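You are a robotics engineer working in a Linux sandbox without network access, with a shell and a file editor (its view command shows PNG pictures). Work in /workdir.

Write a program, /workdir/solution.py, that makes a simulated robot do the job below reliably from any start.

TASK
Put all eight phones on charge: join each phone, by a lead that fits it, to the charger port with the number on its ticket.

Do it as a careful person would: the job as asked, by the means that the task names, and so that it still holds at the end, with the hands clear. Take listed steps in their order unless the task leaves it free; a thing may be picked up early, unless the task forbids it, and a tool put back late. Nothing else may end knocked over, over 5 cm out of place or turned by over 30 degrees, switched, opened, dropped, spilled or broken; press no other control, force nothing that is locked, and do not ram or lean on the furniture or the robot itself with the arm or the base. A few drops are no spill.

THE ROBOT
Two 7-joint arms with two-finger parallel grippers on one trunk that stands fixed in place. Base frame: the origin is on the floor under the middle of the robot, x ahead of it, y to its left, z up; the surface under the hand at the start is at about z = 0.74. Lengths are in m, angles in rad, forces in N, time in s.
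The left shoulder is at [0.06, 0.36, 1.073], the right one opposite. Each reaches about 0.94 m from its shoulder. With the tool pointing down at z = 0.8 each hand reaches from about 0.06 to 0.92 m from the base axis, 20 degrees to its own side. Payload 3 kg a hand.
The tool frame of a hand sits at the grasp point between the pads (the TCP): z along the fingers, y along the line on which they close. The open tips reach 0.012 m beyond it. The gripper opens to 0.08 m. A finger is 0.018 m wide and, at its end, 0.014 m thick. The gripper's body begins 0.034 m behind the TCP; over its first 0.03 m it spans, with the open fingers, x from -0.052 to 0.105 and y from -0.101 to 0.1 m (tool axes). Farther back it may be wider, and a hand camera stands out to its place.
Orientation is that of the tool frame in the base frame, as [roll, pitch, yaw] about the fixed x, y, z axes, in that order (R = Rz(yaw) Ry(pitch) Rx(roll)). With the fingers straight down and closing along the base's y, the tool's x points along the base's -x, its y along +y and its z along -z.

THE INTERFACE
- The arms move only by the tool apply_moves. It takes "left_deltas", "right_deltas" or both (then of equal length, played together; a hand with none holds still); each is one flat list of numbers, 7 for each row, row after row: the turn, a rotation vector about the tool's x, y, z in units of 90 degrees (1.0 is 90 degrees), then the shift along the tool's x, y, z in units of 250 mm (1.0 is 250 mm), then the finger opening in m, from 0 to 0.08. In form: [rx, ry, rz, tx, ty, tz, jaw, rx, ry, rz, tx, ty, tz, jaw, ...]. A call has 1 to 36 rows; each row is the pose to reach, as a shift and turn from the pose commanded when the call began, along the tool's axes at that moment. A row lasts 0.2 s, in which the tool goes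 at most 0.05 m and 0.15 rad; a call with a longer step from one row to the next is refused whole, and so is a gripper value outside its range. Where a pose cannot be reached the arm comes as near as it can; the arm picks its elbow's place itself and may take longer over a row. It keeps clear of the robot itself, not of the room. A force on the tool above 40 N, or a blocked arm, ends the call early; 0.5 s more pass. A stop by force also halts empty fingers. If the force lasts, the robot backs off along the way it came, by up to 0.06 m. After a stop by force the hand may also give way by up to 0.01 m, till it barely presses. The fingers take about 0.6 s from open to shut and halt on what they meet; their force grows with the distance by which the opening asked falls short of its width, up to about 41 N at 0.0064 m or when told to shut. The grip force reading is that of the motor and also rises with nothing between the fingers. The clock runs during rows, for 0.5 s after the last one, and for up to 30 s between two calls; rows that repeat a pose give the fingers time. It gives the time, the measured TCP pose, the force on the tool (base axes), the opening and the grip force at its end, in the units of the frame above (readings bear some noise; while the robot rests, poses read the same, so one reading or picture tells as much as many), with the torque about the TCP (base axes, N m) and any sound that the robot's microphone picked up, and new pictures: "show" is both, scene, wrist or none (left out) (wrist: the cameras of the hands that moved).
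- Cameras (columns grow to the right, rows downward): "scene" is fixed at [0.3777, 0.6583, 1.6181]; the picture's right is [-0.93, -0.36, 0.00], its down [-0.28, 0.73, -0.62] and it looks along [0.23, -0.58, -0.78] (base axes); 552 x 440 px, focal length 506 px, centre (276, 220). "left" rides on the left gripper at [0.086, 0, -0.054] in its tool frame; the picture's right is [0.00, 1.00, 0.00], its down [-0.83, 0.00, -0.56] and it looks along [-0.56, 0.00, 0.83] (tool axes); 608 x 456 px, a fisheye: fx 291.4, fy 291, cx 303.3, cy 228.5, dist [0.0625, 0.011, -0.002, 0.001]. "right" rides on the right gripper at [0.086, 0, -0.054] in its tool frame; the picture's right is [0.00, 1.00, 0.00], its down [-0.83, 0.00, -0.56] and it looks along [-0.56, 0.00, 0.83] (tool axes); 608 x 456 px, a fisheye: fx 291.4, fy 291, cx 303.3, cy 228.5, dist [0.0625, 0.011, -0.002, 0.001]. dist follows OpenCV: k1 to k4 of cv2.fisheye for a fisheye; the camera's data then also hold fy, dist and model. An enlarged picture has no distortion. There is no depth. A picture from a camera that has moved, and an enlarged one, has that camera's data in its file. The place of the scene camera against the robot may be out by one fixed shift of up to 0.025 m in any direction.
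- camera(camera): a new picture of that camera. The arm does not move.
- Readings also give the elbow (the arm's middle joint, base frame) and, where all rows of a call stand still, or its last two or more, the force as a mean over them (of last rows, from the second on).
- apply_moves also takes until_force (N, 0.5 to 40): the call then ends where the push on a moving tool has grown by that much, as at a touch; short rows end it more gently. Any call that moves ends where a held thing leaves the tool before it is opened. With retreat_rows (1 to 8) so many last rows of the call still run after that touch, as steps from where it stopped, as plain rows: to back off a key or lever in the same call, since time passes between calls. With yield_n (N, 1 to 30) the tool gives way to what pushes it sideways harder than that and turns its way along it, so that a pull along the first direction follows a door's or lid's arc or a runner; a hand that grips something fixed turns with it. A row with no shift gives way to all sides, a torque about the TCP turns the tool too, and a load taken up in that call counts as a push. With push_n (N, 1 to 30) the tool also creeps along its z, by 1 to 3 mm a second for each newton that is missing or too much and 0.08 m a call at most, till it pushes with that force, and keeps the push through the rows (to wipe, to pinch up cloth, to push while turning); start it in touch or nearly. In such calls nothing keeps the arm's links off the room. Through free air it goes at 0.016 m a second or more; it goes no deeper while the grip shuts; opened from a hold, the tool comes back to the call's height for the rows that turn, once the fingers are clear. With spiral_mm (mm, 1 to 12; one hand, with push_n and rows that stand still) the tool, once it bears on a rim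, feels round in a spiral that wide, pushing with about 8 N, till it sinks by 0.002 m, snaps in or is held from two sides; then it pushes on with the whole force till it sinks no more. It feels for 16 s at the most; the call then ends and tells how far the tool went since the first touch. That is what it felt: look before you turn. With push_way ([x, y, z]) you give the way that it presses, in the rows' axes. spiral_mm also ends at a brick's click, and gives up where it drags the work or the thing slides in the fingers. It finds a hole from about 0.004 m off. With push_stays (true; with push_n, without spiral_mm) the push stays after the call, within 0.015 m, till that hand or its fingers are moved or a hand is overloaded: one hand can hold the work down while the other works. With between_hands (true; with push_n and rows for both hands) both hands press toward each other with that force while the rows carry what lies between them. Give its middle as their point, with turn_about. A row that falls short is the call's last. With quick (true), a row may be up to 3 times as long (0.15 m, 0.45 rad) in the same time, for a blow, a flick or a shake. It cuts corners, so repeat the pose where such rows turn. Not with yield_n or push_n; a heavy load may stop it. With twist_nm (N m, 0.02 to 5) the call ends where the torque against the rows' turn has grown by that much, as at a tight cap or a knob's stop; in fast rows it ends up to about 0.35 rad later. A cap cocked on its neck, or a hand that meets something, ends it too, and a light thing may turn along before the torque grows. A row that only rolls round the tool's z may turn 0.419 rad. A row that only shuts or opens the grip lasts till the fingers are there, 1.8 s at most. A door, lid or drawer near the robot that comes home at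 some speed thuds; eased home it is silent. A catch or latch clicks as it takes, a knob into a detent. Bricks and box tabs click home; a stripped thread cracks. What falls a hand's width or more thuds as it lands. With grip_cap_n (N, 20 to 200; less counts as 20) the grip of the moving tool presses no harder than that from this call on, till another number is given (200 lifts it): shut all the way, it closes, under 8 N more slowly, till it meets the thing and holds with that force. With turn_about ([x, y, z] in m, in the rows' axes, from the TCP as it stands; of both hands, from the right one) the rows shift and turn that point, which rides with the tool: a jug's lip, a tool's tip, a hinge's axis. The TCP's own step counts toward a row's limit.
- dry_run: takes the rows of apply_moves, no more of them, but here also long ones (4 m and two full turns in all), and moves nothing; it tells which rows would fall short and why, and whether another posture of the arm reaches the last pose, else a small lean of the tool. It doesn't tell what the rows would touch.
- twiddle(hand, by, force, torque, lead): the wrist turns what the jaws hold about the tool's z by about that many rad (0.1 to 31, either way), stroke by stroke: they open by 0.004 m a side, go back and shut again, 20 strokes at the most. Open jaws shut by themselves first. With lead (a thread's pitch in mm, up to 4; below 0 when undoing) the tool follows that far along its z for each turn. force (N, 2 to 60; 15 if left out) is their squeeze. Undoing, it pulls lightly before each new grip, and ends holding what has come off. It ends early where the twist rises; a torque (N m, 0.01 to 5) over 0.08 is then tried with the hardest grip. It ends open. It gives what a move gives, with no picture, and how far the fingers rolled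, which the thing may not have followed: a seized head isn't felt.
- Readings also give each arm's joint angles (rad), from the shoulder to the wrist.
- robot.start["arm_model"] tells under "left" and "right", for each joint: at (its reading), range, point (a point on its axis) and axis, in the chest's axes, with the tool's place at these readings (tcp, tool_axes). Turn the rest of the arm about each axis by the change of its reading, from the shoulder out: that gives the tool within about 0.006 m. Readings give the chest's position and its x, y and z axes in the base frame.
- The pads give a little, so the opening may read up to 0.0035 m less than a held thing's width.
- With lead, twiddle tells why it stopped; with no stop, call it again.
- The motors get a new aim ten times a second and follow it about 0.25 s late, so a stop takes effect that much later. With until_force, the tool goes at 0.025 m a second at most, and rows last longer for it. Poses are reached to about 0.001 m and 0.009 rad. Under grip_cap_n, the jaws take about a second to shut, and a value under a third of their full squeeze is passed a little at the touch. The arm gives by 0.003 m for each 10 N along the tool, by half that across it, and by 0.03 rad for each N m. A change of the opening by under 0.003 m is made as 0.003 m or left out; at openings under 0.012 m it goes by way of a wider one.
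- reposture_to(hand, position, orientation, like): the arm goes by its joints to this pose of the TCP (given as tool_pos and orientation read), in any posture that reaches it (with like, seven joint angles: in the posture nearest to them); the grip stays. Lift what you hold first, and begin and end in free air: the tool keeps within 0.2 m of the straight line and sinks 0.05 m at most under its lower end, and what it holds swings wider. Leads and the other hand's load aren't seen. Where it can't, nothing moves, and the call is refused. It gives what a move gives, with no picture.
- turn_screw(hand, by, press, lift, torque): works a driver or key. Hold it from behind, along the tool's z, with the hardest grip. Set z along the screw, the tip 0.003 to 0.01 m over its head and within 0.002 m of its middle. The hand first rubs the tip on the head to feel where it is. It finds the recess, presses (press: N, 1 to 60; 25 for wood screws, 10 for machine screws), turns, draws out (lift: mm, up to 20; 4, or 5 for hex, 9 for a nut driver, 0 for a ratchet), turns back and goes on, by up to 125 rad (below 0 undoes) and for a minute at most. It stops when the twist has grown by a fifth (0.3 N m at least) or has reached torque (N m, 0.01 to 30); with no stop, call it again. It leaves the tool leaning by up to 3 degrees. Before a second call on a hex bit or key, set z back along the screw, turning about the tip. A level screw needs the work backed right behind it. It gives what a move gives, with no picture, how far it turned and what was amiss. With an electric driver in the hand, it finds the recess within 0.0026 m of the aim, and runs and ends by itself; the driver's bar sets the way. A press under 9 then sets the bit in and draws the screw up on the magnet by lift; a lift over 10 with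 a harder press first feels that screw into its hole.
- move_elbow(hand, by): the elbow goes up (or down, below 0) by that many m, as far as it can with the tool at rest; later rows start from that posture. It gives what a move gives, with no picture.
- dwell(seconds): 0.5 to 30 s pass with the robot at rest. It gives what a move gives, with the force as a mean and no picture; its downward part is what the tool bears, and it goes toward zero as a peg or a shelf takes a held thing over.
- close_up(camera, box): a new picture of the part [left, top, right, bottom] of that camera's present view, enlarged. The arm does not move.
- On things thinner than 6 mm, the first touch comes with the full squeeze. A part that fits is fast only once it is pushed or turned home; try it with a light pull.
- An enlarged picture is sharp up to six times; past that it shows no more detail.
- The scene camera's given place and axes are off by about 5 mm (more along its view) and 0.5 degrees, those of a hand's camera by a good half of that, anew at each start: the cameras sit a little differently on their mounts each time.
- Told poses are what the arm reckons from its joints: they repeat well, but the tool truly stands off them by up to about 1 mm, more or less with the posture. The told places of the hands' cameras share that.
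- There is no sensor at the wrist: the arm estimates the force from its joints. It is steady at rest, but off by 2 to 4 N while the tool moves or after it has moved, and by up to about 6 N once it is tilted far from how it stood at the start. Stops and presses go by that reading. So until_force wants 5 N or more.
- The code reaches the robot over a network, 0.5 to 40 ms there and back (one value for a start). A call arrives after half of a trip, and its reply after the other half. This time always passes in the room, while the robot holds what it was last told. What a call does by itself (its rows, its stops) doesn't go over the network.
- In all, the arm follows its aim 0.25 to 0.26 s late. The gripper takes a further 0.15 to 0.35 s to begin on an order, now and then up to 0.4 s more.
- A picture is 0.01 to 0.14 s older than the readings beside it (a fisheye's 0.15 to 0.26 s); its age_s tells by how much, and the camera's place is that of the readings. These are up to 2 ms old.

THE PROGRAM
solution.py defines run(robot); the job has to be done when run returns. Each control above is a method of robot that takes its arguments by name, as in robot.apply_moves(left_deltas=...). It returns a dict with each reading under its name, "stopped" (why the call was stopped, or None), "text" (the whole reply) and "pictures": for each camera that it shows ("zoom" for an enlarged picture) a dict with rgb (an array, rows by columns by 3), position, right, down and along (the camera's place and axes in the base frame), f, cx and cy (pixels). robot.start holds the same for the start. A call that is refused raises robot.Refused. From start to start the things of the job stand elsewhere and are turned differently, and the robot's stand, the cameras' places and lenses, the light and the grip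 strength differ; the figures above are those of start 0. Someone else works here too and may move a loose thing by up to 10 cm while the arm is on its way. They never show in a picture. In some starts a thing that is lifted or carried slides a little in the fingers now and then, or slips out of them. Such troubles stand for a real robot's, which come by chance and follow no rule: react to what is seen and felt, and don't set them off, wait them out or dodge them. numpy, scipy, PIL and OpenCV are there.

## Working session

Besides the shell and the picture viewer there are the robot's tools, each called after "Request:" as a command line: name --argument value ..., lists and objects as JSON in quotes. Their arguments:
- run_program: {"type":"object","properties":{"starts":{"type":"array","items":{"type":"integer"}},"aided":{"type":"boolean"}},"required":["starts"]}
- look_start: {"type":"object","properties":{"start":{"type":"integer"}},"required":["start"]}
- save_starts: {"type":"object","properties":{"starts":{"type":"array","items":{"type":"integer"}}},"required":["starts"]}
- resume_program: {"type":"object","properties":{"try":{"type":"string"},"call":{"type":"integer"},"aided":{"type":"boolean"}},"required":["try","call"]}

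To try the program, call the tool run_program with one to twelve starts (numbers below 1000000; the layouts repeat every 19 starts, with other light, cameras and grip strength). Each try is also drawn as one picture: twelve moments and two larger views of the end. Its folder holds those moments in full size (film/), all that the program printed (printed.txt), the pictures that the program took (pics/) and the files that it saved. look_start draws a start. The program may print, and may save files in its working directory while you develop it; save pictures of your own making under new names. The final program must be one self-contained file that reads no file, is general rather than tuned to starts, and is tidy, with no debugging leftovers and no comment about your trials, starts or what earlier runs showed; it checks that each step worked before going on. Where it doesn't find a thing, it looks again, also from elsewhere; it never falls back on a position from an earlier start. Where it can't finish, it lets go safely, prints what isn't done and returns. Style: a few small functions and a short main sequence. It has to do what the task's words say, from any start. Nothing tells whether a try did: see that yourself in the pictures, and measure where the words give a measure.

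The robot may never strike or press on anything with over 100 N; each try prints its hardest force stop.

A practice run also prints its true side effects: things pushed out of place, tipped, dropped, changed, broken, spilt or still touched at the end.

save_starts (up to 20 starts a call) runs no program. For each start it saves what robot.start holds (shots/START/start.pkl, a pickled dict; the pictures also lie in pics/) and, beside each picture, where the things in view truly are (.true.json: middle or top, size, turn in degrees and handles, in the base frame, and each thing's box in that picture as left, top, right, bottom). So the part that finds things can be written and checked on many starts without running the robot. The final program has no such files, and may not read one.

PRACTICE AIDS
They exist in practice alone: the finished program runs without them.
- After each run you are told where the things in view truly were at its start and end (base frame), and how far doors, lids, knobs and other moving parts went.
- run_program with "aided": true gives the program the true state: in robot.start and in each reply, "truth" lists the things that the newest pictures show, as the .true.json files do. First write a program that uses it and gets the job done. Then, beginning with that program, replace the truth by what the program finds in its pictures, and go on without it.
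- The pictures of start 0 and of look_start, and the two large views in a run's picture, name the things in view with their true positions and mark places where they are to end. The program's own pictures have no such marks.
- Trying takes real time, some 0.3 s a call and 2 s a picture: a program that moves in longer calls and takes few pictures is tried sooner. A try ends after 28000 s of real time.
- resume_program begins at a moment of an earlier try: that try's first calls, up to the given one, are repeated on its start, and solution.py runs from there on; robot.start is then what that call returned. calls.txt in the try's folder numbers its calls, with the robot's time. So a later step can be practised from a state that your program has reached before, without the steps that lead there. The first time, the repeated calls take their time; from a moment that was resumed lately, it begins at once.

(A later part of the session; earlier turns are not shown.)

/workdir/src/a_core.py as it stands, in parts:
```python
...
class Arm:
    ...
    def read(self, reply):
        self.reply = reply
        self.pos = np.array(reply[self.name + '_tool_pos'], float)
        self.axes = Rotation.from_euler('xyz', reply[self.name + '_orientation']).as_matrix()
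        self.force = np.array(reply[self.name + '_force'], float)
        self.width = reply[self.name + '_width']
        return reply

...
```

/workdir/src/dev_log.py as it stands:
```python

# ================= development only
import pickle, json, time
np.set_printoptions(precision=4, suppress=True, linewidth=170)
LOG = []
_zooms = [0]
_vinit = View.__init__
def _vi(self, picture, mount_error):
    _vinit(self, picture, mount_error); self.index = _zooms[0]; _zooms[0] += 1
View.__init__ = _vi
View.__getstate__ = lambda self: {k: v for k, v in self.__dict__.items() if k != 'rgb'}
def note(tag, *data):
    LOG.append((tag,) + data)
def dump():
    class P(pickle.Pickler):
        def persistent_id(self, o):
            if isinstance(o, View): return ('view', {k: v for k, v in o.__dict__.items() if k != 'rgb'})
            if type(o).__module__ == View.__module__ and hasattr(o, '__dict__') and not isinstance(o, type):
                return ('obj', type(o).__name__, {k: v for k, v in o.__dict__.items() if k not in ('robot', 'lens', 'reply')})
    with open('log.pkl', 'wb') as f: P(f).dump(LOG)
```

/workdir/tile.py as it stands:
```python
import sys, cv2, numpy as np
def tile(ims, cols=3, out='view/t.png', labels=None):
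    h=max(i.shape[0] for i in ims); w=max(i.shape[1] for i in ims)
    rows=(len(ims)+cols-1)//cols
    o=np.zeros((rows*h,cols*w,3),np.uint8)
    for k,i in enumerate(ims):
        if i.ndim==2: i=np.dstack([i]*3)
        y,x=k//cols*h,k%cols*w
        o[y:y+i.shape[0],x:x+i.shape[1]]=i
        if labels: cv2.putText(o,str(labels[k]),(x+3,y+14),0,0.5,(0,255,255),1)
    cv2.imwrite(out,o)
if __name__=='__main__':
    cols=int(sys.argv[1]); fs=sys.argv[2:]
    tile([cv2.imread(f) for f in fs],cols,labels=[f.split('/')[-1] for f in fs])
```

Request:
run_program --starts '[1,11]'

```text
start 1: the program ran to its end; ended at 68 s after 73 calls; force stops 0; side effects: none; picture: runs/006_start1/film.png
truly, at the start (base frame, m): short white lead middle [0.6, 0.298, 0.743]; white usb a plug middle [0.76, 0.283, 0.744], turned -98.0 degrees; white usb c plug middle [0.689, 0.3, 0.745], turned -85.0 degrees; short white lead middle [0.55, -0.315, 0.742]; white usb a plug middle [0.708, -0.3, 0.744], turned -89.0 degrees; white usb c plug middle [0.643, -0.332, 0.743], turned -89.0 degrees; short black lead middle [0.496, 0.385, 0.741]; black usb a plug middle [0.648, 0.421, 0.744], turned -82.0 degrees; black round plug middle [0.595, 0.384, 0.745], turned -84.0 degrees; short white lead middle [0.67, -0.429, 0.742]; white usb a plug middle [0.832, -0.431, 0.744], turned -92.0 degrees; white usb c plug middle [0.756, -0.463, 0.743], turned -89.0 degrees; short white lead middle [0.632, 0.372, 0.742]; white usb a plug middle [0.792, 0.368, 0.744], turned -96.0 degrees; white usb c plug middle [0.722, 0.344, 0.743], turned -96.0 degrees; short black lead middle [0.588, -0.198, 0.754]
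truly, at the end (base frame, m): short white lead middle [0.6, 0.298, 0.743]; white usb a plug middle [0.76, 0.283, 0.744], turned -98.0 degrees; white usb c plug middle [0.689, 0.3, 0.745], turned -85.0 degrees; short white lead middle [0.55, -0.315, 0.742]; white usb a plug middle [0.708, -0.3, 0.744], turned -89.0 degrees; white usb c plug middle [0.643, -0.332, 0.743], turned -89.0 degrees; short black lead middle [0.496, 0.385, 0.741]; black usb a plug middle [0.648, 0.421, 0.744], turned -82.0 degrees; black round plug middle [0.595, 0.384, 0.745], turned -84.0 degrees; short white lead middle [0.67, -0.429, 0.742]; white usb a plug middle [0.832, -0.431, 0.744], turned -92.0 degrees; white usb c plug middle [0.756, -0.463, 0.743], turned -89.0 degrees; short white lead middle [0.632, 0.372, 0.742]; white usb a plug middle [0.792, 0.368, 0.744], turned -96.0 degrees; white usb c plug middle [0.722, 0.344, 0.743], turned -96.0 degrees; short black lead middle [0.588, -0.198, 0.754]
rack 70.42196 [ 0.5703 -0.0225  0.74  ] 0.0
left [0.0807 0.0405 0.2404] None [0.38, 0.501, 0.173, 1.607, -0.094, 1.044, 0.583] 8
left [0.0597 0.0399 0.2196] None [0.241, 0.485, 0.347, 1.717, -0.199, 0.969, -0.443] 8
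left [0.0606 0.0397 0.2201] None [0.553, 0.593, 0.082, 1.484, -0.339, 1.299, 0.757] 8
left [0.0597 0.0002 0.22  ] None [0.572, 0.529, 0.023, 1.609, -0.016, 1.004, 1.6] 6
left [0.0297 0.0999 0.1693] None [0.396, 0.335, 0.093, 2.124, -0.243, 0.517, 0.686] 8
left [0.0602 0.0999 0.2011] None [0.119, 0.485, 0.288, 1.761, 0.274, 1.04, 0.262] 8
left low [-0.051  -0.0002  0.0251] None
left low [-0.0498  0.0001  0.0251] None
left up [-0.0498 -0.0004  0.0248] None
left up [-0.0497  0.0004  0.0252] None
left ch [-0.0505 -0.0005  0.0244] None
left [0.0706 0.2701 0.2512] None [0.131, 0.417, 0.047, 1.66, 0.045, 1.414, 0.164]
left [0.0701 0.3999 0.2499] None [0.002, 0.382, -0.033, 1.712, 0.0, 1.395, -0.028]
right [ 0.0799 -0.0406  0.2376] None [0.293, 0.44, 0.199, 1.714, -0.103, 1.005, 0.529] 8
right [ 0.0598 -0.0396  0.2201] None [0.152, 0.422, 0.365, 1.819, -0.18, 0.93, -0.506] 8
right [ 0.0597 -0.0403  0.2201] None [0.466, 0.51, 0.112, 1.625, -0.37, 1.234, 0.735] 8
right [0.0602 0.0001 0.2199] None [0.483, 0.457, 0.058, 1.728, -0.033, 0.958, 1.553] 8
right [ 0.0296 -0.0999  0.1697] None [0.297, 0.288, 0.12, 2.201, -0.239, 0.482, 0.613] 8
right [ 0.0606 -0.0999  0.2005] None [0.04, 0.449, 0.293, 1.815, 0.276, 1.052, 0.195] 8
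right low [-0.0505 -0.0004  0.0248] None
right low [-0.0502  0.0001  0.0254] None
right up [-0.0499 -0.0002  0.0251] None
right up [-0.0497  0.      0.025 ] None
right ch [-0.0505 -0.0004  0.0255] None
right [ 0.0693 -0.2692  0.2515] None [0.07, 0.394, 0.04, 1.691, 0.024, 1.408, 0.108]
right [ 0.0708 -0.4002  0.2511] None [-0.061, 0.398, -0.04, 1.688, -0.023, 1.408, -0.098]

start 11: the program ran to its end; ended at 64 s after 73 calls; force stops 0; side effects: none; picture: runs/006_start11/film.png
truly, at the start (base frame, m): short white lead middle [0.468, 0.108, 0.742]; white usb a plug middle [0.624, 0.142, 0.744], turned -83.0 degrees; white usb c plug middle [0.563, 0.102, 0.743], turned -83.0 degrees; short white lead middle [0.456, -0.397, 0.742]; white usb a plug middle [0.615, -0.388, 0.744], turned -94.0 degrees; white usb c plug middle [0.548, -0.416, 0.743], turned -94.0 degrees; short black lead middle [0.419, 0.311, 0.742]; black usb a plug middle [0.577, 0.338, 0.744], turned -85.0 degrees; black round plug middle [0.515, 0.301, 0.745], turned -85.0 degrees; short white lead middle [0.416, -0.459, 0.742]; white usb a plug middle [0.575, -0.473, 0.744], turned -100.0 degrees; white usb c plug middle [0.504, -0.493, 0.743], turned -100.0 degrees; short white lead middle [0.448, 0.274, 0.742]; white usb a plug middle [0.607, 0.274, 0.744], turned -109.0 degrees; white usb c plug middle [0.534, 0.265, 0.743], turned -109.0 degrees; short black lead middle [0.382, -0.348, 0.742]
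truly, at the end (base frame, m): short white lead middle [0.468, 0.108, 0.742]; white usb a plug middle [0.624, 0.142, 0.744], turned -83.0 degrees; white usb c plug middle [0.563, 0.102, 0.743], turned -83.0 degrees; short white lead middle [0.456, -0.397, 0.742]; white usb a plug middle [0.615, -0.388, 0.744], turned -94.0 degrees; white usb c plug middle [0.548, -0.416, 0.743], turned -94.0 degrees; short black lead middle [0.419, 0.311, 0.742]; black usb a plug middle [0.577, 0.338, 0.744], turned -85.0 degrees; black round plug middle [0.515, 0.301, 0.745], turned -85.0 degrees; short white lead middle [0.416, -0.459, 0.742]; white usb a plug middle [0.575, -0.473, 0.744], turned -100.0 degrees; white usb c plug middle [0.504, -0.493, 0.743], turned -100.0 degrees; short white lead middle [0.448, 0.274, 0.742]; white usb a plug middle [0.607, 0.274, 0.744], turned -109.0 degrees; white usb c plug middle [0.534, 0.265, 0.743], turned -109.0 degrees; short black lead middle [0.382, -0.348, 0.742]
rack 47.827827 [ 0.3755 -0.1258  0.74  ] 0.0
left [0.08   0.0402 0.2398] None [0.654, 0.244, 0.201, 1.998, -0.061, 0.904, 0.88] 7
left [0.0598 0.0404 0.2204] None [0.553, 0.246, 0.33, 2.065, -0.105, 0.848, -0.154] 6
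left [0.0605 0.039  0.2194] None [0.784, 0.389, 0.169, 1.803, -0.279, 1.257, 1.079] 8
left [0.0593 0.0002 0.2203] None [0.82, 0.319, 0.098, 1.941, -0.038, 0.888, 1.939] 8
left [0.0301 0.1001 0.1697] None [0.728, 0.127, 0.12, 2.417, -0.349, 0.483, 1.145] 4
left [0.0601 0.1002 0.1999] None [0.489, 0.164, 0.229, 2.246, 0.503, 0.784, 0.384] 4
left low [-0.0504 -0.      0.0254] None
left low [-0.05    0.0001  0.0247] None
left up [-0.0499 -0.0004  0.0247] None
left up [-0.0502  0.0002  0.0248] None
left ch [-0.0498 -0.0004  0.0249] None
left [0.0711 0.2702 0.2497] None [0.525, -0.031, -0.075, 2.288, 0.162, 1.204, 0.363]
left [0.069  0.3993 0.2507] None [0.387, -0.152, -0.192, 2.417, 0.04, 1.223, 0.18]
right [ 0.079  -0.0401  0.2395] None [0.093, -0.204, 0.368, 2.543, 0.103, 0.792, 0.38] 8
right [ 0.0607 -0.0398  0.22  ] None [0.227, -0.204, 0.257, 2.613, 0.073, 0.731, -0.679] 8
right [ 0.0591 -0.0408  0.2199] None [0.07, -0.122, 0.508, 2.485, -0.284, 0.972, 0.752] 7
right [0.0605 0.0003 0.2201] None [0.058, -0.161, 0.506, 2.548, 0.119, 0.738, 1.473] 7
right [ 0.0293 -0.0999  0.1701] None [0.141, -0.281, 0.272, 2.936, -0.021, 0.29, 0.426] 4
right [ 0.0607 -0.0996  0.2   ] None [0.286, -0.131, -0.065, 2.58, 0.435, 0.92, -0.044] 8
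right low [-0.0499 -0.0005  0.0249] None
right low [-0.0505  0.0001  0.0251] None
right up [-0.0492 -0.001   0.0251] None
right up [-0.051  -0.0001  0.0244] None
right ch [-0.05    0.0004  0.0246] None
right [ 0.0691 -0.2695  0.2492] None [0.778, -0.255, -0.84, 2.438, -0.199, 1.241, 0.093]
right [ 0.0702 -0.4     0.2504] None [0.693, -0.169, -1.028, 2.344, -0.265, 1.241, -0.176]
```

```bash
cd /workdir; ls runs; for r in runs/006* runs/007*; do cat $r/printed.txt; du -sh $r; done
```

```text
002_start0
003_start0
004_start0
005_start0
006_start1
006_start11
rack 70.42196 [ 0.5703 -0.0225  0.74  ] 0.0
left [0.0807 0.0405 0.2404] None [0.38, 0.501, 0.173, 1.607, -0.094, 1.044, 0.583] 8
left [0.0597 0.0399 0.2196] None [0.241, 0.485, 0.347, 1.717, -0.199, 0.969, -0.443] 8
left [0.0606 0.0397 0.2201] None [0.553, 0.593, 0.082, 1.484, -0.339, 1.299, 0.757] 8
left [0.0597 0.0002 0.22  ] None [0.572, 0.529, 0.023, 1.609, -0.016, 1.004, 1.6] 6
left [0.0297 0.0999 0.1693] None [0.396, 0.335, 0.093, 2.124, -0.243, 0.517, 0.686] 8
left [0.0602 0.0999 0.2011] None [0.119, 0.485, 0.288, 1.761, 0.274, 1.04, 0.262] 8
left low [-0.051  -0.0002  0.0251] None
left low [-0.0498  0.0001  0.0251] None
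left up [-0.0498 -0.0004  0.0248] None
left up [-0.0497  0.0004  0.0252] None
left ch [-0.0505 -0.0005  0.0244] None
left [0.0706 0.2701 0.2512] None [0.131, 0.417, 0.047, 1.66, 0.045, 1.414, 0.164]
left [0.0701 0.3999 0.2499] None [0.002, 0.382, -0.033, 1.712, 0.0, 1.395, -0.028]
right [ 0.0799 -0.0406  0.2376] None [0.293, 0.44, 0.199, 1.714, -0.103, 1.005, 0.529] 8
right [ 0.0598 -0.0396  0.2201] None [0.152, 0.422, 0.365, 1.819, -0.18, 0.93, -0.506] 8
right [ 0.0597 -0.0403  0.2201] None [0.466, 0.51, 0.112, 1.625, -0.37, 1.234, 0.735] 8
right [0.0602 0.0001 0.2199] None [0.483, 0.457, 0.058, 1.728, -0.033, 0.958, 1.553] 8
right [ 0.0296 -0.0999  0.1697] None [0.297, 0.288, 0.12, 2.201, -0.239, 0.482, 0.613] 8
right [ 0.0606 -0.0999  0.2005] None [0.04, 0.449, 0.293, 1.815, 0.276, 1.052, 0.195] 8
right low [-0.0505 -0.0004  0.0248] None
right low [-0.0502  0.0001  0.0254] None
right up [-0.0499 -0.0002  0.0251] None
right up [-0.0497  0.      0.025 ] None
right ch [-0.0505 -0.0004  0.0255] None
right [ 0.0693 -0.2692  0.2515] None [0.07, 0.394, 0.04, 1.691, 0.024, 1.408, 0.108]
right [ 0.0708 -0.4002  0.2511] None [-0.061, 0.398, -0.04, 1.688, -0.023, 1.408, -0.098]
22M	runs/006_start1
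rack 47.827827 [ 0.3755 -0.1258  0.74  ] 0.0
left [0.08   0.0402 0.2398] None [0.654, 0.244, 0.201, 1.998, -0.061, 0.904, 0.88] 7
left [0.0598 0.0404 0.2204] None [0.553, 0.246, 0.33, 2.065, -0.105, 0.848, -0.154] 6
left [0.0605 0.039  0.2194] None [0.784, 0.389, 0.169, 1.803, -0.279, 1.257, 1.079] 8
left [0.0593 0.0002 0.2203] None [0.82, 0.319, 0.098, 1.941, -0.038, 0.888, 1.939] 8
left [0.0301 0.1001 0.1697] None [0.728, 0.127, 0.12, 2.417, -0.349, 0.483, 1.145] 4
left [0.0601 0.1002 0.1999] None [0.489, 0.164, 0.229, 2.246, 0.503, 0.784, 0.384] 4
left low [-0.0504 -0.      0.0254] None
left low [-0.05    0.0001  0.0247] None
left up [-0.0499 -0.0004  0.0247] None
left up [-0.0502  0.0002  0.0248] None
left ch [-0.0498 -0.0004  0.0249] None
left [0.0711 0.2702 0.2497] None [0.525, -0.031, -0.075, 2.288, 0.162, 1.204, 0.363]
left [0.069  0.3993 0.2507] None [0.387, -0.152, -0.192, 2.417, 0.04, 1.223, 0.18]
right [ 0.079  -0.0401  0.2395] None [0.093, -0.204, 0.368, 2.543, 0.103, 0.792, 0.38] 8
right [ 0.0607 -0.0398  0.22  ] None [0.227, -0.204, 0.257, 2.613, 0.073, 0.731, -0.679] 8
right [ 0.0591 -0.0408  0.2199] None [0.07, -0.122, 0.508, 2.485, -0.284, 0.972, 0.752] 7
right [0.0605 0.0003 0.2201] None [0.058, -0.161, 0.506, 2.548, 0.119, 0.738, 1.473] 7
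right [ 0.0293 -0.0999  0.1701] None [0.141, -0.281, 0.272, 2.936, -0.021, 0.29, 0.426] 4
right [ 0.0607 -0.0996  0.2   ] None [0.286, -0.131, -0.065, 2.58, 0.435, 0.92, -0.044] 8
right low [-0.0499 -0.0005  0.0249] None
right low [-0.0505  0.0001  0.0251] None
right up [-0.0492 -0.001   0.0251] None
right up [-0.051  -0.0001  0.0244] None
right ch [-0.05    0.0004  0.0246] None
right [ 0.0691 -0.2695  0.2492] None [0.778, -0.255, -0.84, 2.438, -0.199, 1.241, 0.093]
right [ 0.0702 -0.4     0.2504] None [0.693, -0.169, -1.028, 2.344, -0.265, 1.241, -0.176]
23M	runs/006_start11cat: 'runs/007*/printed.txt': No such file or directory
du: cannot access 'runs/007*': No such file or directory
```

```bash
cd /workdir; cat >> src/dev_log.py <<'EOF'
_out = []
def print(*a):
    _out.append(' '.join(str(x) for x in a))
    with open('out.txt', 'a') as f: f.write(_out[-1] + '\n')
EOF
cat src/a_core.py src/b_rack.py src/dev_log.py src/x_survey.py > solution.py
cat > load.py <<'EOF'
import pickle, glob, cv2, numpy as np, types, os
from tile import tile
np.set_printoptions(precision=4, suppress=True, linewidth=170)
S = types.ModuleType('S')
for f in sorted(glob.glob('/workdir/src/[a-h]_*.py')):
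    exec(compile(open(f).read(), f, 'exec'), S.__dict__)
class LazyView(S.View):
    def __init__(self): pass
    def __getattr__(self, k):
        if k == 'rgb':
            self.rgb = np.ascontiguousarray(cv2.imread(self.path)[:, :, ::-1]); return self.rgb
        raise AttributeError(k)
def load(run):
    run = glob.glob(run)[0] if not os.path.isdir(run) else run
    zs = sorted(glob.glob(run + '/pics/*_zoom.png'), key=lambda f: int(os.path.basename(f).split('_')[0]))
    class U(pickle.Unpickler):
        def persistent_load(self, pid):
            if pid[0] == 'view':
                v = LazyView(); v.__dict__.update(pid[1]); v.path = zs[v.index] if v.index < len(zs) else None; return v
            o = object.__new__(getattr(S, pid[1])); o.__dict__.update(pid[2]); return o
    return U(open(run + '/log.pkl', 'rb')).load()
def bgr(a): return np.ascontiguousarray(np.clip(a, 0, 255).astype(np.uint8)[..., ::-1])
def survey(i): return load(glob.glob(f'/workdir/runs/00[678]_start{i}')[0])
EOF
```

```text
(no output)
```

Request:
run_program --starts '[0,2,3,4,5,6,7,8,9]'

```text
start 0: the program ran to its end; ended at 66 s after 73 calls; force stops 0; side effects: none; picture: runs/007_start0/film.png
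truly, at the start (base frame, m): short white lead middle [0.493, 0.303, 0.742]; white usb a plug middle [0.651, 0.277, 0.744], turned -104.0 degrees; white usb c plug middle [0.578, 0.262, 0.743], turned -104.0 degrees; short white lead middle [0.606, -0.263, 0.743]; white usb a plug middle [0.757, -0.306, 0.744], turned -107.0 degrees; white usb c plug middle [0.684, -0.316, 0.743], turned -107.0 degrees; short black lead middle [0.517, 0.392, 0.742]; black usb a plug middle [0.677, 0.391, 0.744], turned -95.0 degrees; black round plug middle [0.609, 0.365, 0.745], turned -95.0 degrees; short white lead middle [0.598, -0.329, 0.742]; white usb a plug middle [0.75, -0.38, 0.744], turned -113.0 degrees; white usb c plug middle [0.676, -0.383, 0.743], turned -113.0 degrees; short white lead middle [0.629, 0.41, 0.743]; white usb a plug middle [0.777, 0.359, 0.744], turned -109.0 degrees; white usb c plug middle [0.704, 0.351, 0.743], turned -109.0 degrees; short black lead middle [0.481, -0.249, 0.742]
truly, at the end (base frame, m): short white lead middle [0.493, 0.303, 0.742]; white usb a plug middle [0.651, 0.277, 0.744], turned -104.0 degrees; white usb c plug middle [0.578, 0.262, 0.743], turned -104.0 degrees; short white lead middle [0.606, -0.263, 0.743]; white usb a plug middle [0.757, -0.306, 0.744], turned -107.0 degrees; white usb c plug middle [0.684, -0.316, 0.743], turned -107.0 degrees; short black lead middle [0.517, 0.392, 0.742]; black usb a plug middle [0.677, 0.391, 0.744], turned -95.0 degrees; black round plug middle [0.609, 0.365, 0.745], turned -95.0 degrees; short white lead middle [0.598, -0.329, 0.742]; white usb a plug middle [0.75, -0.38, 0.744], turned -113.0 degrees; white usb c plug middle [0.676, -0.383, 0.743], turned -113.0 degrees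; short white lead middle [0.629, 0.41, 0.743]; white usb a plug middle [0.777, 0.359, 0.744], turned -109.0 degrees; white usb c plug middle [0.704, 0.351, 0.743], turned -109.0 degrees; short black lead middle [0.481, -0.249, 0.742]

start 2: the program ran to its end; ended at 66 s after 73 calls; force stops 0; side effects: none; picture: runs/007_start2/film.png
truly, at the start (base frame, m): short white lead middle [0.449, 0.317, 0.744]; white usb a plug middle [0.608, 0.315, 0.744], turned -93.0 degrees; white usb c plug middle [0.539, 0.29, 0.744], turned -95.0 degrees; short white lead middle [0.396, -0.32, 0.743]; white usb a plug middle [0.556, -0.298, 0.744], turned -83.0 degrees; white usb c plug middle [0.487, -0.333, 0.743], turned -88.0 degrees; short black lead middle [0.368, 0.449, 0.742]; black usb a plug middle [0.525, 0.42, 0.744], turned -105.0 degrees; black round plug middle [0.454, 0.406, 0.745], turned -105.0 degrees; short white lead middle [0.469, -0.333, 0.742]; white usb a plug middle [0.628, -0.305, 0.744], turned -85.0 degrees; white usb c plug middle [0.559, -0.345, 0.743], turned -82.0 degrees; short white lead middle [0.419, 0.343, 0.744]; white usb a plug middle [0.568, 0.379, 0.744], turned -90.0 degrees; white usb c plug middle [0.52, 0.335, 0.745], turned -81.0 degrees; short black lead middle [0.403, -0.238, 0.742]
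truly, at the end (base frame, m): short white lead middle [0.449, 0.317, 0.744]; white usb a plug middle [0.608, 0.315, 0.744], turned -93.0 degrees; white usb c plug middle [0.539, 0.29, 0.744], turned -95.0 degrees; short white lead middle [0.396, -0.32, 0.743]; white usb a plug middle [0.556, -0.298, 0.744], turned -83.0 degrees; white usb c plug middle [0.487, -0.333, 0.743], turned -88.0 degrees; short black lead middle [0.368, 0.449, 0.742]; black usb a plug middle [0.525, 0.42, 0.744], turned -105.0 degrees; black round plug middle [0.454, 0.406, 0.745], turned -105.0 degrees; short white lead middle [0.469, -0.333, 0.742]; white usb a plug middle [0.628, -0.305, 0.744], turned -85.0 degrees; white usb c plug middle [0.559, -0.345, 0.743], turned -82.0 degrees; short white lead middle [0.419, 0.343, 0.744]; white usb a plug middle [0.568, 0.379, 0.744], turned -90.0 degrees; white usb c plug middle [0.52, 0.335, 0.745], turned -81.0 degrees; short black lead middle [0.403, -0.238, 0.742]

start 3: the program ran to its end; ended at 65 s after 73 calls; force stops 0; side effects: none; picture: runs/007_start3/film.png
truly, at the start (base frame, m): short white lead middle [0.442, 0.242, 0.742]; white usb a plug middle [0.601, 0.223, 0.744], turned -112.0 degrees; white usb c plug middle [0.527, 0.219, 0.743], turned -112.0 degrees; short white lead middle [0.594, -0.363, 0.746]; white usb a plug middle [0.73, -0.289, 0.744], turned -61.0 degrees; white usb c plug middle [0.688, -0.35, 0.743], turned -61.0 degrees; short black lead middle [0.522, 0.415, 0.739]; black usb a plug middle [0.674, 0.369, 0.744], turned -112.0 degrees; black round plug middle [0.602, 0.364, 0.745], turned -112.0 degrees; short white lead middle [0.444, -0.384, 0.742]; white usb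 a plug middle [0.6, -0.415, 0.744], turned -106.0 degrees; white usb c plug middle [0.527, -0.427, 0.743], turned -106.0 degrees; short white lead middle [0.409, 0.31, 0.742]; white usb a plug middle [0.567, 0.287, 0.744], turned -103.0 degrees; white usb c plug middle [0.495, 0.271, 0.743], turned -103.0 degrees; short black lead middle [0.456, -0.276, 0.742]
truly, at the end (base frame, m): short white lead middle [0.442, 0.242, 0.742]; white usb a plug middle [0.601, 0.223, 0.744], turned -112.0 degrees; white usb c plug middle [0.527, 0.219, 0.743], turned -112.0 degrees; short white lead middle [0.594, -0.363, 0.746]; white usb a plug middle [0.73, -0.289, 0.744], turned -61.0 degrees; white usb c plug middle [0.688, -0.35, 0.743], turned -61.0 degrees; short black lead middle [0.522, 0.415, 0.739]; black usb a plug middle [0.674, 0.369, 0.744], turned -112.0 degrees; black round plug middle [0.602, 0.364, 0.745], turned -112.0 degrees; short white lead middle [0.444, -0.384, 0.742]; white usb a plug middle [0.6, -0.415, 0.744], turned -106.0 degrees; white usb c plug middle [0.527, -0.427, 0.743], turned -106.0 degrees; short white lead middle [0.409, 0.31, 0.742]; white usb a plug middle [0.567, 0.287, 0.744], turned -103.0 degrees; white usb c plug middle [0.495, 0.271, 0.743], turned -103.0 degrees; short black lead middle [0.456, -0.276, 0.742]

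start 4: the program ran to its end; ended at 64 s after 73 calls; force stops 0; side effects: none; picture: runs/007_start4/film.png
truly, at the start (base frame, m): short white lead middle [0.578, 0.245, 0.745]; white usb a plug middle [0.729, 0.213, 0.744], turned -101.0 degrees; white usb c plug middle [0.657, 0.195, 0.743], turned -101.0 degrees; short white lead middle [0.546, -0.281, 0.742]; white usb a plug middle [0.701, -0.314, 0.744], turned -106.0 degrees; white usb c plug middle [0.629, -0.326, 0.743], turned -106.0 degrees; short black lead middle [0.424, 0.429, 0.742]; black usb a plug middle [0.578, 0.389, 0.744], turned -109.0 degrees; black round plug middle [0.507, 0.381, 0.745], turned -109.0 degrees; short white lead middle [0.488, -0.346, 0.742]; white usb a plug middle [0.643, -0.382, 0.744], turned -108.0 degrees; white usb c plug middle [0.57, -0.392, 0.743], turned -108.0 degrees; short white lead middle [0.573, 0.297, 0.742]; white usb a plug middle [0.711, 0.378, 0.744], turned -64.0 degrees; white usb c plug middle [0.665, 0.32, 0.743], turned -65.0 degrees; short black lead middle [0.431, -0.269, 0.743]
truly, at the end (base frame, m): short white lead middle [0.578, 0.245, 0.745]; white usb a plug middle [0.729, 0.213, 0.744], turned -101.0 degrees; white usb c plug middle [0.657, 0.195, 0.743], turned -101.0 degrees; short white lead middle [0.546, -0.281, 0.742]; white usb a plug middle [0.701, -0.314, 0.744], turned -106.0 degrees; white usb c plug middle [0.629, -0.326, 0.743], turned -106.0 degrees; short black lead middle [0.424, 0.429, 0.742]; black usb a plug middle [0.578, 0.389, 0.744], turned -109.0 degrees; black round plug middle [0.507, 0.381, 0.745], turned -109.0 degrees; short white lead middle [0.488, -0.346, 0.742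]; white usb a plug middle [0.643, -0.382, 0.744], turned -108.0 degrees; white usb c plug middle [0.57, -0.392, 0.743], turned -108.0 degrees; short white lead middle [0.573, 0.297, 0.742]; white usb a plug middle [0.711, 0.378, 0.744], turned -64.0 degrees; white usb c plug middle [0.665, 0.32, 0.743], turned -65.0 degrees; short black lead middle [0.431, -0.269, 0.743]

start 5: the program ran to its end; ended at 67 s after 73 calls; force stops 0; side effects: none; picture: runs/007_start5/film.png
truly, at the start (base frame, m): short white lead middle [0.539, 0.265, 0.743]; white usb a plug middle [0.672, 0.254, 0.744], turned -69.0 degrees; white usb c plug middle [0.622, 0.2, 0.743], turned -69.0 degrees; short white lead middle [0.513, -0.237, 0.752]; white usb a plug middle [0.666, -0.276, 0.744], turned -110.0 degrees; white usb c plug middle [0.593, -0.283, 0.743], turned -110.0 degrees; short black lead middle [0.531, 0.423, 0.742]; black usb a plug middle [0.69, 0.42, 0.744], turned -96.0 degrees; black round plug middle [0.622, 0.395, 0.745], turned -96.0 degrees; short white lead middle [0.475, -0.328, 0.742]; white usb a plug middle [0.635, -0.329, 0.744], turned -95.0 degrees; white usb c plug middle [0.566, -0.355, 0.743], turned -95.0 degrees; short white lead middle [0.373, 0.389, 0.742]; white usb a plug middle [0.526, 0.344, 0.744], turned -112.0 degrees; white usb c plug middle [0.453, 0.338, 0.743], turned -112.0 degrees; short black lead middle [0.349, -0.202, 0.741]
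truly, at the end (base frame, m): short white lead middle [0.539, 0.265, 0.743]; white usb a plug middle [0.672, 0.254, 0.744], turned -69.0 degrees; white usb c plug middle [0.622, 0.2, 0.743], turned -69.0 degrees; short white lead middle [0.513, -0.237, 0.752]; white usb a plug middle [0.666, -0.276, 0.744], turned -110.0 degrees; white usb c plug middle [0.593, -0.283, 0.743], turned -110.0 degrees; short black lead middle [0.531, 0.423, 0.742]; black usb a plug middle [0.69, 0.42, 0.744], turned -96.0 degrees; black round plug middle [0.622, 0.395, 0.745], turned -96.0 degrees; short white lead middle [0.475, -0.328, 0.742]; white usb a plug middle [0.635, -0.329, 0.744], turned -95.0 degrees; white usb c plug middle [0.566, -0.355, 0.743], turned -95.0 degrees; short white lead middle [0.373, 0.389, 0.742]; white usb a plug middle [0.526, 0.344, 0.744], turned -112.0 degrees; white usb c plug middle [0.453, 0.338, 0.743], turned -112.0 degrees; short black lead middle [0.349, -0.202, 0.741]

start 6: the program ran to its end; ended at 65 s after 73 calls; force stops 0; side effects: none; picture: runs/007_start6/film.png
truly, at the start (base frame, m): short white lead middle [0.439, 0.213, 0.743]; white usb a plug middle [0.597, 0.236, 0.744], turned -86.0 degrees; white usb c plug middle [0.533, 0.203, 0.743], turned -88.0 degrees; short white lead middle [0.508, -0.329, 0.742]; white usb a plug middle [0.664, -0.347, 0.744], turned -119.0 degrees; white usb c plug middle [0.59, -0.343, 0.743], turned -119.0 degrees; short black lead middle [0.392, 0.379, 0.742]; black usb a plug middle [0.548, 0.345, 0.744], turned -107.0 degrees; black round plug middle [0.476, 0.333, 0.745], turned -107.0 degrees; short white lead middle [0.403, -0.424, 0.742]; white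 usb a plug middle [0.562, -0.412, 0.744], turned -91.0 degrees; white usb c plug middle [0.495, -0.443, 0.743], turned -91.0 degrees; short white lead middle [0.492, 0.262, 0.743]; white usb a plug middle [0.64, 0.327, 0.744], turned -71.0 degrees; white usb c plug middle [0.583, 0.274, 0.743], turned -71.0 degrees; short black lead middle [0.34, -0.308, 0.741]
truly, at the end (base frame, m): short white lead middle [0.439, 0.213, 0.743]; white usb a plug middle [0.597, 0.236, 0.744], turned -86.0 degrees; white usb c plug middle [0.533, 0.203, 0.743], turned -88.0 degrees; short white lead middle [0.508, -0.329, 0.742]; white usb a plug middle [0.664, -0.347, 0.744], turned -119.0 degrees; white usb c plug middle [0.59, -0.343, 0.743], turned -119.0 degrees; short black lead middle [0.392, 0.379, 0.742]; black usb a plug middle [0.548, 0.345, 0.744], turned -107.0 degrees; black round plug middle [0.476, 0.333, 0.745], turned -107.0 degrees; short white lead middle [0.403, -0.424, 0.742]; white usb a plug middle [0.562, -0.412, 0.744], turned -91.0 degrees; white usb c plug middle [0.495, -0.443, 0.743], turned -91.0 degrees; short white lead middle [0.492, 0.262, 0.743]; white usb a plug middle [0.64, 0.327, 0.744], turned -71.0 degrees; white usb c plug middle [0.583, 0.274, 0.743], turned -71.0 degrees; short black lead middle [0.34, -0.308, 0.741]

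start 7: the program ran to its end; ended at 69 s after 73 calls; force stops 0; side effects: none; picture: runs/007_start7/film.png
truly, at the start (base frame, m): short white lead middle [0.675, 0.291, 0.743]; white usb a plug middle [0.832, 0.325, 0.744], turned -84.0 degrees; white usb c plug middle [0.768, 0.286, 0.743], turned -84.0 degrees; short white lead middle [0.635, -0.35, 0.742]; white usb a plug middle [0.774, -0.273, 0.744], turned -65.0 degrees; white usb c plug middle [0.728, -0.328, 0.743], turned -69.0 degrees; short black lead middle [0.632, 0.405, 0.743]; black usb a plug middle [0.793, 0.414, 0.744], turned -91.0 degrees; black round plug middle [0.723, 0.385, 0.745], turned -93.0 degrees; short white lead middle [0.567, -0.393, 0.743]; white usb a plug middle [0.722, -0.368, 0.744], turned -81.0 degrees; white usb c plug middle [0.663, -0.403, 0.743], turned -86.0 degrees; short white lead middle [0.566, 0.379, 0.743]; white usb a plug middle [0.721, 0.345, 0.744], turned -104.0 degrees; white usb c plug middle [0.65, 0.331, 0.743], turned -106.0 degrees; short black lead middle [0.554, -0.25, 0.742]
truly, at the end (base frame, m): short white lead middle [0.675, 0.291, 0.743]; white usb a plug middle [0.832, 0.325, 0.744], turned -84.0 degrees; white usb c plug middle [0.768, 0.286, 0.743], turned -84.0 degrees; short white lead middle [0.635, -0.35, 0.742]; white usb a plug middle [0.774, -0.273, 0.744], turned -65.0 degrees; white usb c plug middle [0.728, -0.328, 0.743], turned -69.0 degrees; short black lead middle [0.632, 0.405, 0.743]; black usb a plug middle [0.793, 0.414, 0.744], turned -91.0 degrees; black round plug middle [0.723, 0.385, 0.745], turned -93.0 degrees; short white lead middle [0.567, -0.393, 0.743]; white usb a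 plug middle [0.722, -0.368, 0.744], turned -81.0 degrees; white usb c plug middle [0.663, -0.403, 0.743], turned -86.0 degrees; short white lead middle [0.566, 0.379, 0.743]; white usb a plug middle [0.721, 0.345, 0.744], turned -104.0 degrees; white usb c plug middle [0.65, 0.331, 0.743], turned -106.0 degrees; short black lead middle [0.554, -0.25, 0.742]

start 8: the program ran to its end; ended at 65 s after 73 calls; force stops 0; side effects: none; picture: runs/007_start8/film.png
truly, at the start (base frame, m): short white lead middle [0.499, 0.297, 0.742]; white usb a plug middle [0.662, 0.287, 0.744], turned -98.0 degrees; white usb c plug middle [0.583, 0.268, 0.743], turned -96.0 degrees; short white lead middle [0.453, -0.312, 0.742]; white usb a plug middle [0.61, -0.327, 0.744], turned -99.0 degrees; white usb c plug middle [0.542, -0.346, 0.743], turned -101.0 degrees; short black lead middle [0.528, 0.465, 0.739]; black usb a plug middle [0.677, 0.407, 0.744], turned -116.0 degrees; black round plug middle [0.605, 0.407, 0.745], turned -116.0 degrees; short white lead middle [0.501, -0.388, 0.742]; white usb a plug middle [0.66, -0.375, 0.744], turned -90.0 degrees; white usb c plug middle [0.593, -0.407, 0.743], turned -90.0 degrees; short white lead middle [0.428, 0.401, 0.742]; white usb a plug middle [0.579, 0.349, 0.744], turned -114.0 degrees; white usb c plug middle [0.505, 0.347, 0.743], turned -114.0 degrees; short black lead middle [0.511, -0.261, 0.742]
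truly, at the end (base frame, m): short white lead middle [0.499, 0.297, 0.742]; white usb a plug middle [0.662, 0.287, 0.744], turned -98.0 degrees; white usb c plug middle [0.583, 0.268, 0.743], turned -96.0 degrees; short white lead middle [0.453, -0.312, 0.742]; white usb a plug middle [0.61, -0.327, 0.744], turned -99.0 degrees; white usb c plug middle [0.542, -0.346, 0.743], turned -101.0 degrees; short black lead middle [0.528, 0.465, 0.739]; black usb a plug middle [0.677, 0.407, 0.744], turned -116.0 degrees; black round plug middle [0.605, 0.407, 0.745], turned -116.0 degrees; short white lead middle [0.501, -0.388, 0.742]; white usb a plug middle [0.66, -0.375, 0.744], turned -90.0 degrees; white usb c plug middle [0.593, -0.407, 0.743], turned -90.0 degrees; short white lead middle [0.428, 0.401, 0.742]; white usb a plug middle [0.579, 0.349, 0.744], turned -114.0 degrees; white usb c plug middle [0.505, 0.347, 0.743], turned -114.0 degrees; short black lead middle [0.511, -0.261, 0.742]

start 9: the program ran to its end; ended at 67 s after 73 calls; force stops 0; side effects: none; picture: runs/007_start9/film.png
truly, at the start (base frame, m): short white lead middle [0.35, 0.272, 0.741]; white usb a plug middle [0.5, 0.219, 0.744], turned -114.0 degrees; white usb c plug middle [0.427, 0.217, 0.743], turned -114.0 degrees; short white lead middle [0.489, -0.351, 0.742]; white usb a plug middle [0.649, -0.353, 0.744], turned -95.0 degrees; white usb c plug middle [0.578, -0.376, 0.743], turned -98.0 degrees; short black lead middle [0.474, 0.436, 0.718]; black usb a plug middle [0.616, 0.375, 0.744], turned -118.0 degrees; black round plug middle [0.543, 0.379, 0.745], turned -121.0 degrees; short white lead middle [0.481, -0.392, 0.743]; white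 usb a plug middle [0.642, -0.414, 0.744], turned -101.0 degrees; white usb c plug middle [0.562, -0.429, 0.743], turned -102.0 degrees; short white lead middle [0.534, 0.386, 0.742]; white usb a plug middle [0.663, 0.297, 0.744], turned -125.0 degrees; white usb c plug middle [0.59, 0.309, 0.743], turned -125.0 degrees; short black lead middle [0.44, -0.289, 0.742]
truly, at the end (base frame, m): short white lead middle [0.35, 0.272, 0.741]; white usb a plug middle [0.5, 0.219, 0.744], turned -114.0 degrees; white usb c plug middle [0.427, 0.217, 0.743], turned -114.0 degrees; short white lead middle [0.489, -0.351, 0.742]; white usb a plug middle [0.649, -0.353, 0.744], turned -95.0 degrees; white usb c plug middle [0.578, -0.376, 0.743], turned -98.0 degrees; short black lead middle [0.474, 0.436, 0.718]; black usb a plug middle [0.616, 0.375, 0.744], turned -118.0 degrees; black round plug middle [0.543, 0.379, 0.745], turned -121.0 degrees; short white lead middle [0.481, -0.392, 0.743]; white usb a plug middle [0.642, -0.414, 0.744], turned -101.0 degrees; white usb c plug middle [0.562, -0.429, 0.743], turned -102.0 degrees; short white lead middle [0.534, 0.386, 0.742]; white usb a plug middle [0.663, 0.297, 0.744], turned -125.0 degrees; white usb c plug middle [0.59, 0.309, 0.743], turned -125.0 degrees; short black lead middle [0.44, -0.289, 0.742]
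```

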